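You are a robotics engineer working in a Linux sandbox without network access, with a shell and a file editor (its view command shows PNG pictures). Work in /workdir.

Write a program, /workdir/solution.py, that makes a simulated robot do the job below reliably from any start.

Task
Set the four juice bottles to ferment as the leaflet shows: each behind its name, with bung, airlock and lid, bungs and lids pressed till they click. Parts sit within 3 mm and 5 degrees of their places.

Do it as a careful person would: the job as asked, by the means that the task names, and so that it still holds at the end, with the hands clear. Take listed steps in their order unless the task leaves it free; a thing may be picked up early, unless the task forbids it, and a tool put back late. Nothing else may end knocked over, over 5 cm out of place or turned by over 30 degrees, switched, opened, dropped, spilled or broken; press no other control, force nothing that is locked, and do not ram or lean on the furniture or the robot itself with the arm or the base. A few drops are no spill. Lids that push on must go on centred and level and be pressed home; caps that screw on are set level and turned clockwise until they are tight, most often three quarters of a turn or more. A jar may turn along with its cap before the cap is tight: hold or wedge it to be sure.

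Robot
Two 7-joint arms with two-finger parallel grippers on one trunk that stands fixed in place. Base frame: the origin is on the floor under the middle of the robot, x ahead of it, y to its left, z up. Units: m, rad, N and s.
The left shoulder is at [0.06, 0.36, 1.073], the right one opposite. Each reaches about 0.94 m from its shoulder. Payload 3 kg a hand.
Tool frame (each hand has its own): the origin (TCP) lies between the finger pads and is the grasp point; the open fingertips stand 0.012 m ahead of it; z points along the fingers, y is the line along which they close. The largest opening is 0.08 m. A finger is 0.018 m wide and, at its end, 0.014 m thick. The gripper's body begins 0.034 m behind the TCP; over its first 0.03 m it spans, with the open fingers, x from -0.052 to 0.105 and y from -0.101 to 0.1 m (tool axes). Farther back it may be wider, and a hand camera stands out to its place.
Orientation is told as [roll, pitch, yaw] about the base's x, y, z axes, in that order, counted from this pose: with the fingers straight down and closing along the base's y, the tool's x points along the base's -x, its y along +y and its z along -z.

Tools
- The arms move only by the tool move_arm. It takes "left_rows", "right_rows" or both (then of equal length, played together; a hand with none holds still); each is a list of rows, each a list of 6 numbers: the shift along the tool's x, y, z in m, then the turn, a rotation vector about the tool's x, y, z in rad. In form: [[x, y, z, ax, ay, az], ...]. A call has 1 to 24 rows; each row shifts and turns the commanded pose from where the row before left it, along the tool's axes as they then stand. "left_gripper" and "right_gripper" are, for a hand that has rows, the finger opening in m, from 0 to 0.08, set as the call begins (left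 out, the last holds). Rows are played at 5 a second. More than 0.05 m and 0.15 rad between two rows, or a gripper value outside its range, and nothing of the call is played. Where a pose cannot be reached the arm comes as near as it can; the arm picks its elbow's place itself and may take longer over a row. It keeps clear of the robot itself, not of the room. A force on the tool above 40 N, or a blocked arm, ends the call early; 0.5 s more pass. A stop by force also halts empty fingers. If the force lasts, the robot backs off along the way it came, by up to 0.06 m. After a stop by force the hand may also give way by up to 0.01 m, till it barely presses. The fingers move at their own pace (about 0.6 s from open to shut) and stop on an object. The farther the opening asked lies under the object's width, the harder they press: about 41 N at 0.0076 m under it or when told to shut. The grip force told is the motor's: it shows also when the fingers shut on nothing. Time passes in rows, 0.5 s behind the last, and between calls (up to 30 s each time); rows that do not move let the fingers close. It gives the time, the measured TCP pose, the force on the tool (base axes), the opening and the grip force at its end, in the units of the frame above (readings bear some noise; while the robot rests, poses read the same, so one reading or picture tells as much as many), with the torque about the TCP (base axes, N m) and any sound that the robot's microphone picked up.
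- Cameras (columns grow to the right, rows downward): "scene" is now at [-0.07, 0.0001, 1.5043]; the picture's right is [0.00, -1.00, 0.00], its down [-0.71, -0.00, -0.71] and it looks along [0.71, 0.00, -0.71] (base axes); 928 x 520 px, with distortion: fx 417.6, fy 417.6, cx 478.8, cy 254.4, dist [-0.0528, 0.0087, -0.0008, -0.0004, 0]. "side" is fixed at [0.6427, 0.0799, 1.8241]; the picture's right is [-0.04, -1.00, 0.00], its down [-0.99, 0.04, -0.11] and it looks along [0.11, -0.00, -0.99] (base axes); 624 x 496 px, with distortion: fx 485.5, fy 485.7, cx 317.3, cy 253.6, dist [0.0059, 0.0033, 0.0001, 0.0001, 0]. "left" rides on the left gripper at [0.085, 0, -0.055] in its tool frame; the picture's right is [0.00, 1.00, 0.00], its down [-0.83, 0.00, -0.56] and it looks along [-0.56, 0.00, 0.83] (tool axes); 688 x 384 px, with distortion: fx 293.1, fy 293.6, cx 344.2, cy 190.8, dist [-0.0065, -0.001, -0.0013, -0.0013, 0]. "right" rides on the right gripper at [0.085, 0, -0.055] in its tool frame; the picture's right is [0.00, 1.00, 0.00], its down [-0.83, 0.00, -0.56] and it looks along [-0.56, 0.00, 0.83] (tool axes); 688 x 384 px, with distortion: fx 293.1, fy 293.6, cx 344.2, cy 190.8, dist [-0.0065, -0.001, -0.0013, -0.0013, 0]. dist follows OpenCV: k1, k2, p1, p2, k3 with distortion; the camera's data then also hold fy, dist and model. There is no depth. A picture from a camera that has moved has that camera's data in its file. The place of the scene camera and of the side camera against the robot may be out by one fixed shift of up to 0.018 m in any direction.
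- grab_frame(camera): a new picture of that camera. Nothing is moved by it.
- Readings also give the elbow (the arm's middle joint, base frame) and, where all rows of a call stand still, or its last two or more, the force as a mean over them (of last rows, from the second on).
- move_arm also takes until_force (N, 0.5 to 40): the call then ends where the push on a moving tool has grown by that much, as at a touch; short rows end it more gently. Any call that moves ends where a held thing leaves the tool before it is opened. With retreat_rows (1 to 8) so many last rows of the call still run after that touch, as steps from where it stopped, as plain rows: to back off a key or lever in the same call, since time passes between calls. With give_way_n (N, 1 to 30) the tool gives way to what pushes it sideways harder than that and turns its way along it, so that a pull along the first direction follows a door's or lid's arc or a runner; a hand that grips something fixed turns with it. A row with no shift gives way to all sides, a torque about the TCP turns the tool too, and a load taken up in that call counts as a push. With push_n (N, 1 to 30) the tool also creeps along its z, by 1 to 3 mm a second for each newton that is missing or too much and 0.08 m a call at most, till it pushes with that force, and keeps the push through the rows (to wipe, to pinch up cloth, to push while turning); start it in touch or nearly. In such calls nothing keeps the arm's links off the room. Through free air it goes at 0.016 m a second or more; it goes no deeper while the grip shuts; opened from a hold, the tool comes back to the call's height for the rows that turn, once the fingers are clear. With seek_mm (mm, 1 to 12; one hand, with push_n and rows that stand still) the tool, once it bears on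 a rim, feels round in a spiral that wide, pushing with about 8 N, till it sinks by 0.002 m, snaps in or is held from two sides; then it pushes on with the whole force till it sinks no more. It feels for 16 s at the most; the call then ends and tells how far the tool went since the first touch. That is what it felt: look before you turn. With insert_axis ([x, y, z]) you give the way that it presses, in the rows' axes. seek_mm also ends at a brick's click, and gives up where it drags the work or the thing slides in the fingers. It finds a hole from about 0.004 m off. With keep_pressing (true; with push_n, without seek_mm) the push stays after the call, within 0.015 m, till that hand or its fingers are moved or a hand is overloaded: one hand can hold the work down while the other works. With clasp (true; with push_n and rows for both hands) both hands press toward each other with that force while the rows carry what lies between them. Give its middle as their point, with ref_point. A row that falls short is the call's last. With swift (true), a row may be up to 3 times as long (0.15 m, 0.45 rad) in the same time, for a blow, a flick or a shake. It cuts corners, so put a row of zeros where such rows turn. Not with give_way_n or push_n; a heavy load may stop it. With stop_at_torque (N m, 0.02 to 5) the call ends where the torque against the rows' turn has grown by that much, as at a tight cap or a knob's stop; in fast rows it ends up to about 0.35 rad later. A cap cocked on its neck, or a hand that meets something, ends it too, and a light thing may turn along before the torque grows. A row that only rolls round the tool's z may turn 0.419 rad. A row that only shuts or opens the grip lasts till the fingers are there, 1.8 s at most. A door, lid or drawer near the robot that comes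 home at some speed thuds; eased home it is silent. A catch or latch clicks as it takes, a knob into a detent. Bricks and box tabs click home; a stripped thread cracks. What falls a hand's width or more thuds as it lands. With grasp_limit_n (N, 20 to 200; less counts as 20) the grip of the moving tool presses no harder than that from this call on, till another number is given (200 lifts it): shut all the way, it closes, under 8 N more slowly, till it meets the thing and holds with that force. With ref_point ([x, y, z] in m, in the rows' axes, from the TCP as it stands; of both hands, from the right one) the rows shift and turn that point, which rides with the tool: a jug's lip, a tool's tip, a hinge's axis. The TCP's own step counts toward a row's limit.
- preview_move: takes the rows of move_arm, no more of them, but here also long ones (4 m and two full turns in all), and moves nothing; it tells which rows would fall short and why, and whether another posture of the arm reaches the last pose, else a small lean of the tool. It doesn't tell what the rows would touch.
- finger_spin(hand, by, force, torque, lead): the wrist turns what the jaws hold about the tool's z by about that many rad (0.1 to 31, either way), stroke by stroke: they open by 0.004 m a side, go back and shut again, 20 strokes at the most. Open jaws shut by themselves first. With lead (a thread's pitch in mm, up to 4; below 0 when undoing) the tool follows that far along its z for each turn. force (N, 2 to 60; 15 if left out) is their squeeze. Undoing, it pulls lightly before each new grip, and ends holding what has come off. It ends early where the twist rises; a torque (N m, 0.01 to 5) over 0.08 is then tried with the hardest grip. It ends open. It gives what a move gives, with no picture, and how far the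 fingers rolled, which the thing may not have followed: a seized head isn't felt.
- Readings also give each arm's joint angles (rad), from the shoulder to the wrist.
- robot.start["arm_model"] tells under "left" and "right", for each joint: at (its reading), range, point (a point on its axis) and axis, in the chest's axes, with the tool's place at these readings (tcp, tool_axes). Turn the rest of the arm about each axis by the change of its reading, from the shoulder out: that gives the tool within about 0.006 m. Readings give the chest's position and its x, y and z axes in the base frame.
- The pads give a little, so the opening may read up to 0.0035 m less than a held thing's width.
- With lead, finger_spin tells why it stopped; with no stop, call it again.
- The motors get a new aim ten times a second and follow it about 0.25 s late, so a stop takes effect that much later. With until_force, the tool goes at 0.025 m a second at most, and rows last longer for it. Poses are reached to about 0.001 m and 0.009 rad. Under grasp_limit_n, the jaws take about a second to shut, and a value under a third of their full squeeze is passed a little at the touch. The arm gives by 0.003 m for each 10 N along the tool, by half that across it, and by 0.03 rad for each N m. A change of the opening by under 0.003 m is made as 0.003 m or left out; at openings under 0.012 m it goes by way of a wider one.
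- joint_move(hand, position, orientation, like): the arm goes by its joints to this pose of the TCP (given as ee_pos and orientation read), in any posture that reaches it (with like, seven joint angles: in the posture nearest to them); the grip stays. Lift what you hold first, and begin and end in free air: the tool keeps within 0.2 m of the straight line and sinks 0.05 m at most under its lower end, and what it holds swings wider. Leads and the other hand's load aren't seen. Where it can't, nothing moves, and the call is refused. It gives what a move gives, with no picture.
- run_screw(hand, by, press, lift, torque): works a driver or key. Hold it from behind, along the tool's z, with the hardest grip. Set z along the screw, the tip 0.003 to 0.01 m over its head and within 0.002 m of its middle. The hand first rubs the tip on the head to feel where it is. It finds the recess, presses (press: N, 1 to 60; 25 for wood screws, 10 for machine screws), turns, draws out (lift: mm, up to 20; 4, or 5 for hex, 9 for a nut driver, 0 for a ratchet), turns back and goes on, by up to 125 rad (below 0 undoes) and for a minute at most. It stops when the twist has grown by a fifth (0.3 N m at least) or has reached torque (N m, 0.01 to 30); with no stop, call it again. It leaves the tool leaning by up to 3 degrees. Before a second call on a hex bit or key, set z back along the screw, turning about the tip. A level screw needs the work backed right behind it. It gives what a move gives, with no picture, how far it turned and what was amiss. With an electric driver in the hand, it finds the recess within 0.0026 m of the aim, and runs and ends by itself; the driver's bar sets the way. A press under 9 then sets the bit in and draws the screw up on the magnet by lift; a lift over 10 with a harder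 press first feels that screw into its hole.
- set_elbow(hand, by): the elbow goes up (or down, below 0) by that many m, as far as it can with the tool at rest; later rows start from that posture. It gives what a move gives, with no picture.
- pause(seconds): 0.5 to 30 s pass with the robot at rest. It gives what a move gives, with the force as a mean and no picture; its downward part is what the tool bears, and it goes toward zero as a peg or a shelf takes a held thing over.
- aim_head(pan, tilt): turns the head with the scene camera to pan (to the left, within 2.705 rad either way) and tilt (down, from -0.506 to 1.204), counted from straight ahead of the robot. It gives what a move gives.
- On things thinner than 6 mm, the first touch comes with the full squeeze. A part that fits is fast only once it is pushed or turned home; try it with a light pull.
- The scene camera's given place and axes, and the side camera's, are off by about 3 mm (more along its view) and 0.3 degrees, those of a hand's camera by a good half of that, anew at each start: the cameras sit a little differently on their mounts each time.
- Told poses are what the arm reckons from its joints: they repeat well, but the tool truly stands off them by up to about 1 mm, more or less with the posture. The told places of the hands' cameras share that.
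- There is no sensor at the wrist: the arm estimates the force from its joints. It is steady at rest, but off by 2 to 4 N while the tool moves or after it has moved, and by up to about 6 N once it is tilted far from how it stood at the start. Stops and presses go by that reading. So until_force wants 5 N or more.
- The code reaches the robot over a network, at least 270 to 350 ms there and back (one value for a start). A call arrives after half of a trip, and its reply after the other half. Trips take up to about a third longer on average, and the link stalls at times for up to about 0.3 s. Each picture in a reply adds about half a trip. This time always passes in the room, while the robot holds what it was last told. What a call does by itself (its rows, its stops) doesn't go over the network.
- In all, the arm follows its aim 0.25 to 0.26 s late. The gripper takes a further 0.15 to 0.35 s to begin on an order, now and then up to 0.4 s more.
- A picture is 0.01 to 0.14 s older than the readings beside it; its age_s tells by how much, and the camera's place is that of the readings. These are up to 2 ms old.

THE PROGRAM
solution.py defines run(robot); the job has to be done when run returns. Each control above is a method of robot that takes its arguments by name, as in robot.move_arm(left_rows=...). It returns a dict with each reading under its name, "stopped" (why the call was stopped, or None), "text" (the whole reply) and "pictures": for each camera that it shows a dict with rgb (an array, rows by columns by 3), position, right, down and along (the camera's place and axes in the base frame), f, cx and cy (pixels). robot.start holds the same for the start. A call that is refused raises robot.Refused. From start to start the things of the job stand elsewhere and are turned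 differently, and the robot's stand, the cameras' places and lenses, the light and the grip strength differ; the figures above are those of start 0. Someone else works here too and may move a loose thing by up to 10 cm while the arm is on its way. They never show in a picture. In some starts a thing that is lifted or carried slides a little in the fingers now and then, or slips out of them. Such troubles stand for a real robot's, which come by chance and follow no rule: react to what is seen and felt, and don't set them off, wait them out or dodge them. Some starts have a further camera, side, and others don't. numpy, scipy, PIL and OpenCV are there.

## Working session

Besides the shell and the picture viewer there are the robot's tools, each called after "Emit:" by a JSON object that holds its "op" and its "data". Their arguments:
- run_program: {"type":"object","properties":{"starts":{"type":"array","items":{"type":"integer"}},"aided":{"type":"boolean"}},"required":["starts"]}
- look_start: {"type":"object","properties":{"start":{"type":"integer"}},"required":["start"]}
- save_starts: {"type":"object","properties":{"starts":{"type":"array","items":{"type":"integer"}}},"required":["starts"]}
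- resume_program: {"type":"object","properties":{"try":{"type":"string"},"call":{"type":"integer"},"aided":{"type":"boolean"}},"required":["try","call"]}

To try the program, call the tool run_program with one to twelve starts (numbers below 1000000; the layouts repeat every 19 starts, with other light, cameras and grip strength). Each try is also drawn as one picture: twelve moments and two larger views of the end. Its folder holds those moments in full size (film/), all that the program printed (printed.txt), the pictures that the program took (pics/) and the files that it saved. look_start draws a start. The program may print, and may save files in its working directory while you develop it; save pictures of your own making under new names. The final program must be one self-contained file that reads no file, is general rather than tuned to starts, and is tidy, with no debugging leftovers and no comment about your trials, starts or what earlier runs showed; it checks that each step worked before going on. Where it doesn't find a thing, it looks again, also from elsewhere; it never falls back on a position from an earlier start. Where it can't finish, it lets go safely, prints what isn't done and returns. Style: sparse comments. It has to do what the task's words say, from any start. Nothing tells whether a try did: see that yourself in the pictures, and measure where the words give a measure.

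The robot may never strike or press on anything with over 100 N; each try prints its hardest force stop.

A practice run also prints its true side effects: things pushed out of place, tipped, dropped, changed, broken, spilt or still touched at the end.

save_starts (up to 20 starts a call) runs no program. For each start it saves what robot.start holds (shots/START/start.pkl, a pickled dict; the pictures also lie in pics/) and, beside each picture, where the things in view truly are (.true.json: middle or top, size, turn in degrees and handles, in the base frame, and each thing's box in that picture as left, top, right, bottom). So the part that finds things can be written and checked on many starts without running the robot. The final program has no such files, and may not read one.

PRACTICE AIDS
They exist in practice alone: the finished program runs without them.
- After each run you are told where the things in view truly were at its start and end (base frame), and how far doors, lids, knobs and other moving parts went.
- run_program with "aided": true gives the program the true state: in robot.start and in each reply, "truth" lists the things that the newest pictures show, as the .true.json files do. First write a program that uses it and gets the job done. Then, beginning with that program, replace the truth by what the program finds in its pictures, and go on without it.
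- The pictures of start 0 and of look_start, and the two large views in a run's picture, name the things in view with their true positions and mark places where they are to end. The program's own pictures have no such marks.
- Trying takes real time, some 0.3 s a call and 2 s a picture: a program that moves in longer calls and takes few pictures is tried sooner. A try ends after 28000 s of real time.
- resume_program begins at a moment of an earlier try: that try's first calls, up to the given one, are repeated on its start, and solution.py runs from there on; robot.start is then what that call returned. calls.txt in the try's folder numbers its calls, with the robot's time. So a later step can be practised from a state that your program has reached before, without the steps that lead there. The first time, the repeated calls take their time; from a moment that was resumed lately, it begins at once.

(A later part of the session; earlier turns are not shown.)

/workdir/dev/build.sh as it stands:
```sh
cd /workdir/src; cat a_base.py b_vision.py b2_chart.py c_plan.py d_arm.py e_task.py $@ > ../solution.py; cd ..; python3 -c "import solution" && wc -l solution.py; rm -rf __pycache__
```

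Emit:
{"op": "run_program", "data": {"starts": [300,301,302,303,304,305,306,307,308,309,310,311], "aided": true}}

```text
start 300: the program ran to its end; ended at 920 s after 436 calls; force stops 0; side effects: none; picture: runs/017_start300/film.png
truly, at the start (base frame, m): oak bottle stand middle [0.75, -0.117, 0.742], turned 19.0 degrees; apple juice bottle middle [0.787, 0.256, 0.803], turned -1.0 degrees; clear airlock middle [0.647, -0.393, 0.769], turned -89.0 degrees; pear juice bottle middle [0.683, 0.296, 0.803], turned -112.0 degrees; clear airlock middle [0.71, -0.392, 0.769], turned -89.0 degrees; plum juice bottle middle [0.714, 0.158, 0.803], turned -97.0 degrees; clear airlock middle [0.773, -0.391, 0.769], turned -89.0 degrees; cherry juice bottle middle [0.646, 0.208, 0.803], turned -112.0 degrees; clear airlock middle [0.836, -0.39, 0.769], turned -89.0 degrees; bored bung middle [0.645, -0.269, 0.741], turned -89.0 degrees; white airlock lid middle [0.646, -0.331, 0.735], turned -89.0 degrees; bored bung middle [0.707, -0.253, 0.741], turned -178.0 degrees; white airlock lid middle [0.709, -0.33, 0.735], turned -89.0 degrees; bored bung middle [0.771, -0.267, 0.741], turned -89.0 degrees; white airlock lid middle [0.772, -0.329, 0.735], turned -89.0 degrees; bored bung middle [0.834, -0.266, 0.741], turned -89.0 degrees
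truly, at the end (base frame, m): oak bottle stand middle [0.75, -0.117, 0.742], turned 19.0 degrees; apple juice bottle middle [0.643, -0.155, 0.805], turned -31.0 degrees; clear airlock middle [0.643, -0.155, 0.911], turned -69.0 degrees; pear juice bottle middle [0.714, -0.131, 0.805], turned 67.0 degrees; clear airlock middle [0.858, -0.08, 0.911], turned 101.0 degrees; plum juice bottle middle [0.788, -0.105, 0.805], turned -78.0 degrees; clear airlock middle [0.714, -0.131, 0.911], turned -69.0 degrees; cherry juice bottle middle [0.858, -0.08, 0.805], turned -112.0 degrees; clear airlock middle [0.788, -0.104, 0.911], turned -70.0 degrees; bored bung middle [0.858, -0.08, 0.881], turned 141.0 degrees; white airlock lid middle [0.858, -0.08, 0.947], turned 121.0 degrees; bored bung middle [0.714, -0.131, 0.881], turned 129.0 degrees; white airlock lid middle [0.788, -0.104, 0.947], turned 1.0 degrees; bored bung middle [0.788, -0.105, 0.881], turned -121.0 degrees; white airlock lid middle [0.714, -0.131, 0.947], turned -109.0 degrees; bored bung middle [0.643, -0.155, 0.881], turned -50.0 degrees
All four bottles are set to ferment.
[436 920s] end, real 1281 s

start 301: the program ran to its end; ended at 846 s after 417 calls; force stops 0; side effects: none; picture: runs/017_start301/film.png
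truly, at the start (base frame, m): oak bottle stand middle [0.731, 0.049, 0.742], turned 42.0 degrees; apple juice bottle middle [0.755, 0.405, 0.803], turned -78.0 degrees; clear airlock middle [0.641, -0.276, 0.769], turned -92.0 degrees; pear juice bottle middle [0.661, 0.386, 0.803], turned -78.0 degrees; clear airlock middle [0.68, -0.323, 0.735], turned 157.0 degrees; plum juice bottle middle [0.774, 0.311, 0.803], turned -78.0 degrees; clear airlock middle [0.767, -0.28, 0.769], turned -92.0 degrees; cherry juice bottle middle [0.694, 0.285, 0.803], turned -151.0 degrees; clear airlock middle [0.83, -0.282, 0.769], turned -92.0 degrees; bored bung middle [0.645, -0.152, 0.741], turned -92.0 degrees; white airlock lid middle [0.643, -0.214, 0.735], turned -92.0 degrees; bored bung middle [0.708, -0.154, 0.741], turned -92.0 degrees; white airlock lid middle [0.706, -0.216, 0.735], turned -92.0 degrees; bored bung middle [0.77, -0.156, 0.741], turned -92.0 degrees; white airlock lid middle [0.769, -0.218, 0.735], turned -92.0 degrees; bored bung middle [0.833, -0.158, 0.741], turned -92.0 degrees
truly, at the end (base frame, m): oak bottle stand middle [0.731, 0.049, 0.742], turned 42.0 degrees; apple juice bottle middle [0.647, -0.029, 0.805], turned -108.0 degrees; clear airlock middle [0.817, 0.125, 0.911], turned -121.0 degrees; pear juice bottle middle [0.705, 0.023, 0.805], turned -108.0 degrees; clear airlock middle [0.76, 0.074, 0.911], turned -36.0 degrees; plum juice bottle middle [0.76, 0.074, 0.805], turned -98.0 degrees; clear airlock middle [0.705, 0.023, 0.911], turned -142.0 degrees; cherry juice bottle middle [0.816, 0.125, 0.805], turned 129.0 degrees; clear airlock middle [0.647, -0.029, 0.911], turned -62.0 degrees; bored bung middle [0.816,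 0.125, 0.881], turned -76.0 degrees; white airlock lid middle [0.817, 0.125, 0.947], turned -72.0 degrees; bored bung middle [0.76, 0.074, 0.881], turned -56.0 degrees; white airlock lid middle [0.647, -0.029, 0.947], turned -102.0 degrees; bored bung middle [0.705, 0.023, 0.881], turned -21.0 degrees; white airlock lid middle [0.705, 0.023, 0.947], turned -115.0 degrees; bored bung middle [0.647, -0.029, 0.881], turned -132.0 degrees
Looking again: the bung is not where it was
All four bottles are set to ferment.
[417 846s] end, real 1145 s

start 302: the program ran to its end; ended at 843 s after 411 calls; force stops 0; side effects: none; picture: runs/017_start302/film.png
truly, at the start (base frame, m): oak bottle stand middle [0.736, 0.069, 0.742], turned -136.0 degrees; apple juice bottle middle [0.702, 0.423, 0.803], turned -77.0 degrees; clear airlock middle [0.617, -0.247, 0.769], turned -90.0 degrees; pear juice bottle middle [0.609, 0.401, 0.803], turned -77.0 degrees; clear airlock middle [0.68, -0.247, 0.769], turned -90.0 degrees; plum juice bottle middle [0.713, 0.337, 0.803], turned 125.0 degrees; clear airlock middle [0.744, -0.247, 0.769], turned -90.0 degrees; cherry juice bottle middle [0.631, 0.307, 0.803], turned -77.0 degrees; clear airlock middle [0.806, -0.247, 0.769], turned -90.0 degrees; bored bung middle [0.618, -0.123, 0.741], turned -90.0 degrees; white airlock lid middle [0.618, -0.185, 0.735], turned -90.0 degrees; bored bung middle [0.681, -0.123, 0.741], turned -90.0 degrees; white airlock lid middle [0.681, -0.185, 0.735], turned -90.0 degrees; bored bung middle [0.744, -0.123, 0.741], turned -90.0 degrees; white airlock lid middle [0.743, -0.185, 0.735], turned -90.0 degrees; bored bung middle [0.799, -0.11, 0.741], turned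 106.0 degrees
truly, at the end (base frame, m): oak bottle stand middle [0.736, 0.069, 0.742], turned -136.0 degrees; apple juice bottle middle [0.818, 0.148, 0.805], turned -165.0 degrees; clear airlock middle [0.765, 0.096, 0.911], turned -120.0 degrees; pear juice bottle middle [0.765, 0.095, 0.805], turned -95.0 degrees; clear airlock middle [0.655, -0.011, 0.911], turned -72.0 degrees; plum juice bottle middle [0.708, 0.043, 0.805], turned 95.0 degrees; clear airlock middle [0.818, 0.147, 0.911], turned -51.0 degrees; cherry juice bottle middle [0.655, -0.011, 0.805], turned -96.0 degrees; clear airlock middle [0.708, 0.043, 0.911], turned -71.0 degrees; bored bung middle [0.818, 0.148, 0.881], turned 91.0 degrees; white airlock lid middle [0.765, 0.096, 0.947], turned -70.0 degrees; bored bung middle [0.765, 0.095, 0.881], turned -69.0 degrees; white airlock lid middle [0.818, 0.147, 0.947], turned -50.0 degrees; bored bung middle [0.655, -0.011, 0.881], turned -130.0 degrees; white airlock lid middle [0.708, 0.043, 0.947], turned -100.0 degrees; bored bung middle [0.708, 0.043, 0.881], turned 101.0 degrees
All four bottles are set to ferment.
[411 843s] end, real 1134 s

start 303: the program ran to its end; ended at 824 s after 421 calls; force stops 0; side effects: none; picture: runs/017_start303/film.png
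truly, at the start (base frame, m): oak bottle stand middle [0.703, 0.092, 0.742], turned 164.0 degrees; apple juice bottle middle [0.69, 0.394, 0.803], turned 67.0 degrees; clear airlock middle [0.618, -0.297, 0.769], turned -90.0 degrees; pear juice bottle middle [0.584, 0.406, 0.803], turned -87.0 degrees; clear airlock middle [0.681, -0.297, 0.769], turned -90.0 degrees; plum juice bottle middle [0.693, 0.299, 0.803], turned -180.0 degrees; clear airlock middle [0.718, -0.341, 0.735], turned 153.0 degrees; cherry juice bottle middle [0.589, 0.31, 0.803], turned -87.0 degrees; clear airlock middle [0.807, -0.297, 0.769], turned -90.0 degrees; bored bung middle [0.618, -0.173, 0.741], turned -90.0 degrees; white airlock lid middle [0.618, -0.235, 0.735], turned -90.0 degrees; bored bung middle [0.681, -0.173, 0.741], turned -90.0 degrees; white airlock lid middle [0.681, -0.235, 0.735], turned -90.0 degrees; bored bung middle [0.744, -0.173, 0.741], turned -90.0 degrees; white airlock lid middle [0.744, -0.235, 0.735], turned -90.0 degrees; bored bung middle [0.816, -0.166, 0.741], turned 88.0 degrees
truly, at the end (base frame, m): oak bottle stand middle [0.703, 0.092, 0.742], turned 164.0 degrees; apple juice bottle middle [0.813, 0.061, 0.805], turned -23.0 degrees; clear airlock middle [0.594, 0.124, 0.911], turned -21.0 degrees; pear juice bottle middle [0.739, 0.083, 0.805], turned -118.0 degrees; clear airlock middle [0.813, 0.061, 0.911], turned 129.0 degrees; plum juice bottle middle [0.666, 0.103, 0.805], turned 170.0 degrees; clear airlock middle [0.739, 0.083, 0.911], turned 67.0 degrees; cherry juice bottle middle [0.593, 0.124, 0.805], turned -97.0 degrees; clear airlock middle [0.666, 0.103, 0.911], turned -50.0 degrees; bored bung middle [0.813, 0.061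, 0.881], turned -92.0 degrees; white airlock lid middle [0.813, 0.061, 0.947], turned -110.0 degrees; bored bung middle [0.593, 0.124, 0.881], turned -88.0 degrees; white airlock lid middle [0.739, 0.083, 0.947], turned 39.0 degrees; bored bung middle [0.666, 0.103, 0.881], turned -69.0 degrees; white airlock lid middle [0.666, 0.103, 0.947], turned -91.0 degrees; bored bung middle [0.739, 0.083, 0.881], turned 145.0 degrees
Looking again: the bung is not where it was
All four bottles are set to ferment.
[421 824s] end, real 1163 s

start 304: the program ran to its end; ended at 812 s after 417 calls; force stops 0; side effects: none; picture: runs/017_start304/film.png
truly, at the start (base frame, m): oak bottle stand middle [0.746, 0.046, 0.742], turned -135.0 degrees; apple juice bottle middle [0.76, 0.385, 0.803], turned -97.0 degrees; clear airlock middle [0.667, -0.286, 0.769], turned -84.0 degrees; pear juice bottle middle [0.664, 0.397, 0.803], turned -97.0 degrees; clear airlock middle [0.738, -0.338, 0.735], turned 7.0 degrees; plum juice bottle middle [0.748, 0.26, 0.803], turned -104.0 degrees; clear airlock middle [0.792, -0.273, 0.769], turned -84.0 degrees; cherry juice bottle middle [0.652, 0.302, 0.803], turned -97.0 degrees; clear airlock middle [0.855, -0.266, 0.769], turned -84.0 degrees; bored bung middle [0.654, -0.162, 0.741], turned -84.0 degrees; white airlock lid middle [0.66, -0.224, 0.735], turned -84.0 degrees; bored bung middle [0.717, -0.156, 0.741], turned -84.0 degrees; white airlock lid middle [0.72, -0.207, 0.735], turned -9.0 degrees; bored bung middle [0.795, -0.147, 0.741], turned 37.0 degrees; white airlock lid middle [0.786, -0.211, 0.735], turned -84.0 degrees; bored bung middle [0.859, -0.141, 0.741], turned -61.0 degrees
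truly, at the end (base frame, m): oak bottle stand middle [0.746, 0.046, 0.742], turned -135.0 degrees; apple juice bottle middle [0.828, 0.125, 0.805], turned -157.0 degrees; clear airlock middle [0.773, 0.072, 0.911], turned 101.0 degrees; pear juice bottle middle [0.773, 0.072, 0.805], turned -117.0 degrees; clear airlock middle [0.718, 0.02, 0.911], turned -160.0 degrees; plum juice bottle middle [0.718, 0.019, 0.805], turned -114.0 degrees; clear airlock middle [0.828, 0.125, 0.911], turned -55.0 degrees; cherry juice bottle middle [0.665, -0.035, 0.805], turned -118.0 degrees; clear airlock middle [0.665, -0.035, 0.911], turned -64.0 degrees; bored bung middle [0.828, 0.125, 0.881], turned -56.0 degrees; white airlock lid middle [0.828, 0.125, 0.947], turned -124.0 degrees; bored bung middle [0.773, 0.072, 0.881], turned -172.0 degrees; white airlock lid middle [0.773, 0.072, 0.947], turned -133.0 degrees; bored bung middle [0.665, -0.035, 0.881], turned 32.0 degrees; white airlock lid middle [0.718, 0.02, 0.947], turned -94.0 degrees; bored bung middle [0.718, 0.019, 0.881], turned -33.0 degrees
All four bottles are set to ferment.
[417 812s] end, real 1106 s

start 305: the program ran to its end; ended at 802 s after 408 calls; force stops 0; side effects: none; picture: runs/017_start305/film.png
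truly, at the start (base frame, m): oak bottle stand middle [0.717, -0.031, 0.742], turned -30.0 degrees; apple juice bottle middle [0.675, 0.352, 0.803], turned -88.0 degrees; clear airlock middle [0.617, -0.347, 0.769], turned -90.0 degrees; pear juice bottle middle [0.579, 0.349, 0.803], turned -88.0 degrees; clear airlock middle [0.685, -0.413, 0.735], turned 39.0 degrees; plum juice bottle middle [0.695, 0.246, 0.803], turned 170.0 degrees; clear airlock middle [0.744, -0.347, 0.769], turned -90.0 degrees; cherry juice bottle middle [0.582, 0.253, 0.803], turned -88.0 degrees; clear airlock middle [0.806, -0.347, 0.769], turned -90.0 degrees; bored bung middle [0.617, -0.223, 0.741], turned -90.0 degrees; white airlock lid middle [0.617, -0.285, 0.735], turned -90.0 degrees; bored bung middle [0.68, -0.223, 0.741], turned -90.0 degrees; white airlock lid middle [0.68, -0.285, 0.735], turned -90.0 degrees; bored bung middle [0.728, -0.223, 0.741], turned 22.0 degrees; white airlock lid middle [0.743, -0.285, 0.735], turned -90.0 degrees; bored bung middle [0.806, -0.223, 0.741], turned -90.0 degrees
truly, at the end (base frame, m): oak bottle stand middle [0.717, -0.031, 0.742], turned -30.0 degrees; apple juice bottle middle [0.619, 0.027, 0.805], turned -119.0 degrees; clear airlock middle [0.814, -0.089, 0.911], turned 60.0 degrees; pear juice bottle middle [0.684, -0.013, 0.805], turned -88.0 degrees; clear airlock middle [0.75, -0.05, 0.911], turned -92.0 degrees; plum juice bottle middle [0.75, -0.051, 0.805], turned 91.0 degrees; clear airlock middle [0.619, 0.026, 0.911], turned -60.0 degrees; cherry juice bottle middle [0.814, -0.089, 0.805], turned -119.0 degrees; clear airlock middle [0.684, -0.013, 0.911], turned -61.0 degrees; bored bung middle [0.684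, -0.013, 0.881], turned -78.0 degrees; white airlock lid middle [0.619, 0.026, 0.947], turned -70.0 degrees; bored bung middle [0.619, 0.027, 0.881], turned -72.0 degrees; white airlock lid middle [0.684, -0.013, 0.947], turned -120.0 degrees; bored bung middle [0.75, -0.051, 0.881], turned 13.0 degrees; white airlock lid middle [0.75, -0.05, 0.947], turned -110.0 degrees; bored bung middle [0.814, -0.089, 0.881], turned -110.0 degrees
Looking again: the airlock has moved
All four bottles are set to ferment.
[408 802s] end, real 1124 s

start 306: the program ran to its end; ended at 787 s after 385 calls; force stops 0; side effects: none; picture: runs/017_start306/film.png
truly, at the start (base frame, m): oak bottle stand middle [0.717, 0.028, 0.742], turned 0.0 degrees; apple juice bottle middle [0.677, 0.303, 0.803], turned -88.0 degrees; clear airlock middle [0.605, -0.387, 0.769], turned -89.0 degrees; pear juice bottle middle [0.564, 0.314, 0.803], turned -1.0 degrees; clear airlock middle [0.668, -0.386, 0.769], turned -89.0 degrees; plum juice bottle middle [0.68, 0.207, 0.803], turned -88.0 degrees; clear airlock middle [0.731, -0.385, 0.769], turned -89.0 degrees; cherry juice bottle middle [0.584, 0.204, 0.803], turned -88.0 degrees; clear airlock middle [0.794, -0.384, 0.769], turned -89.0 degrees; bored bung middle [0.603, -0.263, 0.741], turned -89.0 degrees; white airlock lid middle [0.604, -0.325, 0.735], turned -89.0 degrees; bored bung middle [0.666, -0.262, 0.741], turned -89.0 degrees; white airlock lid middle [0.667, -0.324, 0.735], turned -89.0 degrees; bored bung middle [0.718, -0.258, 0.741], turned -159.0 degrees; white airlock lid middle [0.73, -0.323, 0.735], turned -89.0 degrees; bored bung middle [0.784, -0.242, 0.741], turned -144.0 degrees
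truly, at the end (base frame, m): oak bottle stand middle [0.717, 0.028, 0.742], turned 0.0 degrees; apple juice bottle middle [0.604, 0.029, 0.805], turned -108.0 degrees; clear airlock middle [0.833, 0.029, 0.911], turned -149.0 degrees; pear juice bottle middle [0.68, 0.029, 0.805], turned -21.0 degrees; clear airlock middle [0.604, 0.029, 0.911], turned -49.0 degrees; plum juice bottle middle [0.756, 0.029, 0.805], turned -108.0 degrees; clear airlock middle [0.68, 0.029, 0.911], turned -19.0 degrees; cherry juice bottle middle [0.833, 0.029, 0.805], turned -9.0 degrees; clear airlock middle [0.756, 0.029, 0.911], turned -99.0 degrees; bored bung middle [0.833, 0.029, 0.881], turned -80.0 degrees; white airlock lid middle [0.604, 0.029, 0.947], turned -89.0 degrees; bored bung middle [0.604, 0.029, 0.881], turned -68.0 degrees; white airlock lid middle [0.833, 0.029, 0.947], turned 60.0 degrees; bored bung middle [0.68, 0.029, 0.881], turned 172.0 degrees; white airlock lid middle [0.68, 0.029, 0.947], turned -149.0 degrees; bored bung middle [0.756, 0.029, 0.881], turned -64.0 degrees
All four bottles are set to ferment.
[385 787s] end, real 1093 s

start 307: the program ran to its end; ended at 766 s after 388 calls; force stops 0; side effects: none; picture: runs/017_start307/film.png
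truly, at the start (base frame, m): oak bottle stand middle [0.72, 0.031, 0.742], turned 143.0 degrees; apple juice bottle middle [0.749, 0.359, 0.803], turned -99.0 degrees; clear airlock middle [0.603, -0.276, 0.769], turned -93.0 degrees; pear juice bottle middle [0.655, 0.373, 0.803], turned -99.0 degrees; clear airlock middle [0.666, -0.279, 0.769], turned -93.0 degrees; plum juice bottle middle [0.735, 0.264, 0.803], turned -99.0 degrees; clear airlock middle [0.729, -0.282, 0.769], turned -93.0 degrees; cherry juice bottle middle [0.643, 0.269, 0.803], turned -165.0 degrees; clear airlock middle [0.792, -0.285, 0.769], turned -93.0 degrees; bored bung middle [0.609, -0.152, 0.741], turned -93.0 degrees; white airlock lid middle [0.606, -0.214, 0.735], turned -93.0 degrees; bored bung middle [0.656, -0.138, 0.741], turned 165.0 degrees; white airlock lid middle [0.669, -0.217, 0.735], turned -93.0 degrees; bored bung middle [0.717, -0.137, 0.741], turned -94.0 degrees; white airlock lid middle [0.732, -0.22, 0.735], turned -93.0 degrees; bored bung middle [0.788, -0.15, 0.741], turned -138.0 degrees
truly, at the end (base frame, m): oak bottle stand middle [0.72, 0.031, 0.742], turned 143.0 degrees; apple juice bottle middle [0.81, -0.037, 0.805], turned 172.0 degrees; clear airlock middle [0.81, -0.038, 0.911], turned 67.0 degrees; pear juice bottle middle [0.749, 0.008, 0.805], turned -128.0 degrees; clear airlock middle [0.689, 0.053, 0.911], turned -73.0 degrees; plum juice bottle middle [0.689, 0.052, 0.805], turned -118.0 degrees; clear airlock middle [0.628, 0.099, 0.911], turned -44.0 degrees; cherry juice bottle middle [0.628, 0.099, 0.805], turned -175.0 degrees; clear airlock middle [0.749, 0.008, 0.911], turned -21.0 degrees; bored bung middle [0.749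, 0.008, 0.881], turned -83.0 degrees; white airlock lid middle [0.81, -0.038, 0.947], turned 37.0 degrees; bored bung middle [0.81, -0.037, 0.881], turned -46.0 degrees; white airlock lid middle [0.689, 0.053, 0.947], turned -3.0 degrees; bored bung middle [0.689, 0.052, 0.881], turned -151.0 degrees; white airlock lid middle [0.628, 0.099, 0.947], turned -43.0 degrees; bored bung middle [0.628, 0.099, 0.881], turned -170.0 degrees
All four bottles are set to ferment.
[388 765s] end, real 1066 s

start 308: the program ran to its end; ended at 765 s after 389 calls; force stops 0; side effects: none; picture: runs/017_start308/film.png
truly, at the start (base frame, m): oak bottle stand middle [0.691, 0.002, 0.742], turned 167.0 degrees; apple juice bottle middle [0.693, 0.318, 0.803], turned -81.0 degrees; clear airlock middle [0.61, -0.336, 0.769], turned -87.0 degrees; pear juice bottle middle [0.598, 0.304, 0.803], turned -81.0 degrees; clear airlock middle [0.673, -0.333, 0.769], turned -87.0 degrees; plum juice bottle middle [0.707, 0.223, 0.803], turned -81.0 degrees; clear airlock middle [0.736, -0.329, 0.769], turned -87.0 degrees; cherry juice bottle middle [0.612, 0.209, 0.803], turned -81.0 degrees; clear airlock middle [0.799, -0.326, 0.769], turned -87.0 degrees; bored bung middle [0.604, -0.212, 0.741], turned -87.0 degrees; white airlock lid middle [0.607, -0.274, 0.735], turned -87.0 degrees; bored bung middle [0.659, -0.199, 0.741], turned 129.0 degrees; white airlock lid middle [0.67, -0.271, 0.735], turned -87.0 degrees; bored bung middle [0.729, -0.205, 0.741], turned -87.0 degrees; white airlock lid middle [0.733, -0.267, 0.735], turned -87.0 degrees; bored bung middle [0.786, -0.194, 0.741], turned 161.0 degrees
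truly, at the end (base frame, m): oak bottle stand middle [0.691, 0.002, 0.742], turned 167.0 degrees; apple juice bottle middle [0.803, -0.024, 0.805], turned 178.0 degrees; clear airlock middle [0.802, -0.024, 0.911], turned 83.0 degrees; pear juice bottle middle [0.728, -0.006, 0.805], turned -102.0 degrees; clear airlock middle [0.654, 0.012, 0.911], turned -107.0 degrees; plum juice bottle middle [0.654, 0.012, 0.805], turned -102.0 degrees; clear airlock middle [0.58, 0.029, 0.911], turned -47.0 degrees; cherry juice bottle middle [0.58, 0.029, 0.805], turned -91.0 degrees; clear airlock middle [0.728, -0.006, 0.911], turned -57.0 degrees; bored bung middle [0.803, -0.024, 0.881], turned 62.0 degrees; white airlock lid middle [0.802, -0.024, 0.947], turned 43.0 degrees; bored bung middle [0.654, 0.012, 0.881], turned 98.0 degrees; white airlock lid middle [0.654, 0.012, 0.947], turned -147.0 degrees; bored bung middle [0.58, 0.029, 0.881], turned -76.0 degrees; white airlock lid middle [0.58, 0.029, 0.947], turned -87.0 degrees; bored bung middle [0.728, -0.006, 0.881], turned -169.0 degrees
All four bottles are set to ferment.
[389 765s] end, real 1069 s

start 309: the program ran to its end; ended at 799 s after 389 calls; force stops 0; side effects: none; picture: runs/017_start309/film.png
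truly, at the start (base frame, m): oak bottle stand middle [0.729, -0.111, 0.742], turned -6.0 degrees; apple juice bottle middle [0.757, 0.3, 0.803], turned 4.0 degrees; clear airlock middle [0.618, -0.397, 0.769], turned -90.0 degrees; pear juice bottle middle [0.645, 0.304, 0.803], turned -103.0 degrees; clear airlock middle [0.681, -0.397, 0.769], turned -90.0 degrees; plum juice bottle middle [0.718, 0.189, 0.803], turned -103.0 degrees; clear airlock middle [0.744, -0.397, 0.769], turned -90.0 degrees; cherry juice bottle middle [0.624, 0.21, 0.803], turned -103.0 degrees; clear airlock middle [0.807, -0.397, 0.769], turned -90.0 degrees; bored bung middle [0.618, -0.273, 0.741], turned -90.0 degrees; white airlock lid middle [0.618, -0.335, 0.735], turned -90.0 degrees; bored bung middle [0.681, -0.273, 0.741], turned -90.0 degrees; white airlock lid middle [0.681, -0.335, 0.735], turned -90.0 degrees; bored bung middle [0.757, -0.272, 0.741], turned 66.0 degrees; white airlock lid middle [0.744, -0.335, 0.735], turned -90.0 degrees; bored bung middle [0.807, -0.273, 0.741], turned -90.0 degrees
truly, at the end (base frame, m): oak bottle stand middle [0.729, -0.111, 0.742], turned -6.0 degrees; apple juice bottle middle [0.617, -0.099, 0.805], turned -36.0 degrees; clear airlock middle [0.692, -0.108, 0.911], turned -90.0 degrees; pear juice bottle middle [0.692, -0.108, 0.805], turned -53.0 degrees; clear airlock middle [0.841, -0.124, 0.911], turned 71.0 degrees; plum juice bottle middle [0.766, -0.116, 0.805], turned 177.0 degrees; clear airlock middle [0.617, -0.099, 0.911], turned -60.0 degrees; cherry juice bottle middle [0.841, -0.124, 0.805], turned -143.0 degrees; clear airlock middle [0.766, -0.116, 0.911], turned -10.0 degrees; bored bung middle [0.841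, -0.124, 0.881], turned 52.0 degrees; white airlock lid middle [0.841, -0.124, 0.947], turned 31.0 degrees; bored bung middle [0.692, -0.108, 0.881], turned -88.0 degrees; white airlock lid middle [0.692, -0.108, 0.947], turned -80.0 degrees; bored bung middle [0.766, -0.116, 0.881], turned -5.0 degrees; white airlock lid middle [0.617, -0.099, 0.947], turned -100.0 degrees; bored bung middle [0.617, -0.099, 0.881], turned -90.0 degrees
All four bottles are set to ferment.
[389 799s] end, real 1110 s

start 310: the program ran to its end; ended at 885 s after 441 calls; force stops 0; side effects: none; picture: runs/017_start310/film.png
truly, at the start (base frame, m): oak bottle stand middle [0.783, 0.037, 0.742], turned -124.0 degrees; apple juice bottle middle [0.793, 0.388, 0.803], turned -79.0 degrees; clear airlock middle [0.667, -0.297, 0.769], turned -90.0 degrees; pear juice bottle middle [0.704, 0.355, 0.803], turned -176.0 degrees; clear airlock middle [0.73, -0.297, 0.769], turned -90.0 degrees; plum juice bottle middle [0.811, 0.294, 0.803], turned -79.0 degrees; clear airlock middle [0.794, -0.297, 0.769], turned -90.0 degrees; cherry juice bottle middle [0.717, 0.276, 0.803], turned -79.0 degrees; clear airlock middle [0.856, -0.297, 0.769], turned -90.0 degrees; bored bung middle [0.668, -0.173, 0.741], turned -90.0 degrees; white airlock lid middle [0.667, -0.235, 0.735], turned -90.0 degrees; bored bung middle [0.731, -0.173, 0.741], turned -90.0 degrees; white airlock lid middle [0.731, -0.235, 0.735], turned -90.0 degrees; bored bung middle [0.794, -0.173, 0.741], turned -90.0 degrees; white airlock lid middle [0.793, -0.235, 0.735], turned -90.0 degrees; bored bung middle [0.842, -0.165, 0.741], turned 90.0 degrees
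truly, at the end (base frame, m): oak bottle stand middle [0.783, 0.037, 0.742], turned -124.0 degrees; apple juice bottle middle [0.846, 0.132, 0.805], turned -99.0 degrees; clear airlock middle [0.72, -0.058, 0.911], turned -41.0 degrees; pear juice bottle middle [0.803, 0.068, 0.805], turned 104.0 degrees; clear airlock middle [0.803, 0.068, 0.911], turned 150.0 degrees; plum juice bottle middle [0.762, 0.005, 0.805], turned -108.0 degrees; clear airlock middle [0.846, 0.131, 0.911], turned -20.0 degrees; cherry juice bottle middle [0.72, -0.058, 0.805], turned -158.0 degrees; clear airlock middle [0.762, 0.005, 0.911], turned -60.0 degrees; bored bung middle [0.846, 0.132, 0.881], turned -40.0 degrees; white airlock lid middle [0.846, 0.131, 0.947], turned -110.0 degrees; bored bung middle [0.803, 0.068, 0.881], turned 144.0 degrees; white airlock lid middle [0.803, 0.068, 0.947], turned 154.0 degrees; bored bung middle [0.762, 0.005, 0.881], turned -42.0 degrees; white airlock lid middle [0.762, 0.005, 0.947], turned -20.0 degrees; bored bung middle [0.72, -0.058, 0.881], turned 81.0 degrees
Looking again: the part slipped out
All four bottles are set to ferment.
[441 885s] end, real 1215 s

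start 311: the program ran to its end; ended at 792 s after 408 calls; force stops 0; side effects: none; picture: runs/017_start311/film.png
truly, at the start (base frame, m): oak bottle stand middle [0.779, -0.053, 0.742], turned -20.0 degrees; apple juice bottle middle [0.797, 0.269, 0.803], turned -108.0 degrees; clear airlock middle [0.639, -0.378, 0.769], turned -95.0 degrees; pear juice bottle middle [0.705, 0.299, 0.803], turned -108.0 degrees; clear airlock middle [0.702, -0.383, 0.769], turned -95.0 degrees; plum juice bottle middle [0.767, 0.178, 0.803], turned -108.0 degrees; clear airlock middle [0.764, -0.388, 0.769], turned -95.0 degrees; cherry juice bottle middle [0.676, 0.208, 0.803], turned -108.0 degrees; clear airlock middle [0.827, -0.394, 0.769], turned -95.0 degrees; bored bung middle [0.641, -0.26, 0.741], turned -36.0 degrees; white airlock lid middle [0.644, -0.316, 0.735], turned -95.0 degrees; bored bung middle [0.712, -0.26, 0.741], turned -95.0 degrees; white airlock lid middle [0.707, -0.322, 0.735], turned -95.0 degrees; bored bung middle [0.774, -0.265, 0.741], turned -95.0 degrees; white airlock lid middle [0.769, -0.327, 0.735], turned -95.0 degrees; bored bung middle [0.837, -0.27, 0.741], turned -95.0 degrees
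truly, at the end (base frame, m): oak bottle stand middle [0.779, -0.053, 0.742], turned -20.0 degrees; apple juice bottle middle [0.672, -0.013, 0.805], turned -127.0 degrees; clear airlock middle [0.885, -0.093, 0.911], turned -15.0 degrees; pear juice bottle middle [0.743, -0.039, 0.805], turned -66.0 degrees; clear airlock middle [0.671, -0.013, 0.911], turned -65.0 degrees; plum juice bottle middle [0.814, -0.067, 0.805], turned 162.0 degrees; clear airlock middle [0.742, -0.039, 0.911], turned -65.0 degrees; cherry juice bottle middle [0.885, -0.094, 0.805], turned -158.0 degrees; clear airlock middle [0.813, -0.067, 0.911], turned -55.0 degrees; bored bung middle [0.885, -0.094, 0.881], turned 124.0 degrees; white airlock lid middle [0.885, -0.093, 0.947], turned 45.0 degrees; bored bung middle [0.672, -0.013, 0.881], turned -83.0 degrees; white airlock lid middle [0.671, -0.013, 0.947], turned -55.0 degrees; bored bung middle [0.743, -0.039, 0.881], turned -80.0 degrees; white airlock lid middle [0.742, -0.039, 0.947], turned -105.0 degrees; bored bung middle [0.814, -0.067, 0.881], turned -105.0 degrees
All four bottles are set to ferment.
[408 791s] end, real 1072 s
```

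```bash
cd /workdir; grep -E "SLID|GONE|TROUBLE|BLOCKED|SILENT|NOT HOME|BUG|!!" runs/017_*/notes.txt | cut -c10-210; for d in runs/017_*; do echo -n "$(grep -c ' press \[' $d/notes.txt) "; done; echo; grep -h " press \[" runs/017_*/notes.txt | grep -oE "[0-9]+\]$" | tr -d ']' | sort -n | uniq -c | tr '\n' ' '
```

```text
start301/notes.txt:[115 242s]   SLID bung e0.45 [0.1 0.  4.7] pitch 0.1 w 0.0241 err [ 0.7 -1.4  1. ] tilt 2
start301/notes.txt:[130 275s]   GONE bung None 1 e0.12 f0.01 s1.0 moved [0. 0. 0.] dz -8.0 tilt 0 err ?
start301/notes.txt:[130 275s] TROUBLE the bung is not where it was
start301/notes.txt:[231 486s] !! set_elbow None short []
start301/notes.txt:[255 537s] !! set_elbow None short []
start303/notes.txt:[132 263s]   GONE bung None 1 e0.13 f0.92 s1.0 moved [0. 0. 0.] dz -8.8 tilt 0 err ?
start303/notes.txt:[132 263s] TROUBLE the bung is not where it was
start304/notes.txt:[314 616s] !! set_elbow None short []
start305/notes.txt:[208 428s] !! set_elbow None short []
start305/notes.txt:[220 448s] TROUBLE the airlock has moved
start310/notes.txt:[85 175s] !! move_arm stopped in row 4 (left hand): the held thing left the tool; the commanded pose is now the measured one  [([0.8108, 0.2953, 0.9193], [0.103, 0.71, -0.017, 1.466,
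start310/notes.txt:[85 175s] TROUBLE the part slipped out
start311/notes.txt:[37 78s] NOT HOME [2.3 0.2 0. ]
8 8 8 8 8 8 8 8 8 8 8 8 
     15 0      32 1      23 2      12 3       9 4       3 5       2 6 
```

```bash
cd /workdir; cp -r src old/src_v6; sh dev/build.sh; grep -nE "#" solution.py | cut -c1-150; echo; grep -nEi "truth|pickle|open\(['\"]|debug|trial|start [0-9]|print" solution.py | cut -c1-160; awk 'length>120' solution.py | wc -l; python3 -m pyflakes solution.py 2>&1 | head -5; md5sum solution.py
```

```text
1852 solution.py
27:    profile: tuple       # (height, radius) from the base up
28:    rings: tuple         # (height, radius) of the circular edges that show
29:    walls: tuple         # (from, to, radius) of the cylinders that show
30:    core: tuple          # (height, radius) of inner rings that show the part's colour
31:    width: float = 0.0   # where it is gripped
32:    grip: float = 0.0    # height of the lowest fingertip over the base
34:    seat: float = 0.0    # height of the base when it is home
35:    mouth: float = 0.0   # height of the rim that takes it
37:    skin: float = 0.004  # edges deeper inside than this show through
62:# From the side, an airlock shows its walls, its water and its colour better than its inner rings.
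87:    passing: bool = False      # rests in a slot on its way from one hand to the other
89:    faced: bool = False        # it has been seen which side of a lid is the hollow one
91:    tried: tuple = ()          # headings of the grasps tried on it where it now is
92:    pinch: np.ndarray = None   # how a soft part is flattened between the fingers
243:    ghosts: list = field(default_factory=list)   # things that a close look did not bear out
367:# ---------------------------------------------------------------- seeing
369:# Colour ranges: log(red / green), log(blue / green) and log brightness, less those of the table top.
386:# Edges of a finger pad in the tool frame, y counted from the pad's face.
463:        # Edges are kept as doubled angles, scaled so that every clear edge peaks near one.
523:    edge: float      # share of the outline that lies on edges
524:    fill: float      # share of the inside that has the right colour
525:    shown: float     # how many whole outlines the pictures show
593:# ---------------------------------------------------------------- finding things
928:    # The leaflet leans back from its foot; so may anything in the unseen far part.
955:# ---------------------------------------------------------------- planning
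959:# Back from the wrist and toward the robot's middle, where the forearm's housing stands out.
1237:    slot: int = None     # None: the part is set down on the table
1406:# ---------------------------------------------------------------- arms
1531:# ---------------------------------------------------------------- the job
1533:HIGH = 1.0   # the fingers pass over everything at this height, wherever it stands
1541:        self.lost = 0         # how many parts the last survey did not find
1542:        self.job = None       # the carry under way
1543:        self.origin = None    # the hand's pose and the hold when the part left its place

1131:        trial = copy(view).put(pose.p, pose.axes, hold)
1132:        shown = trial.sees(world.stand.outline(trial.eye)[0], world.things).mean()
1826:                print('Looking again:', trouble)
1836:                print('While clearing the hands:', trouble)
1839:        print('Not done: ' + ', '.join(left) if left else 'All four bottles are set to ferment.')
0
python3.13: No module named pyflakes
d8194f61f3549b46e85e09c7e69997cf  solution.py
```

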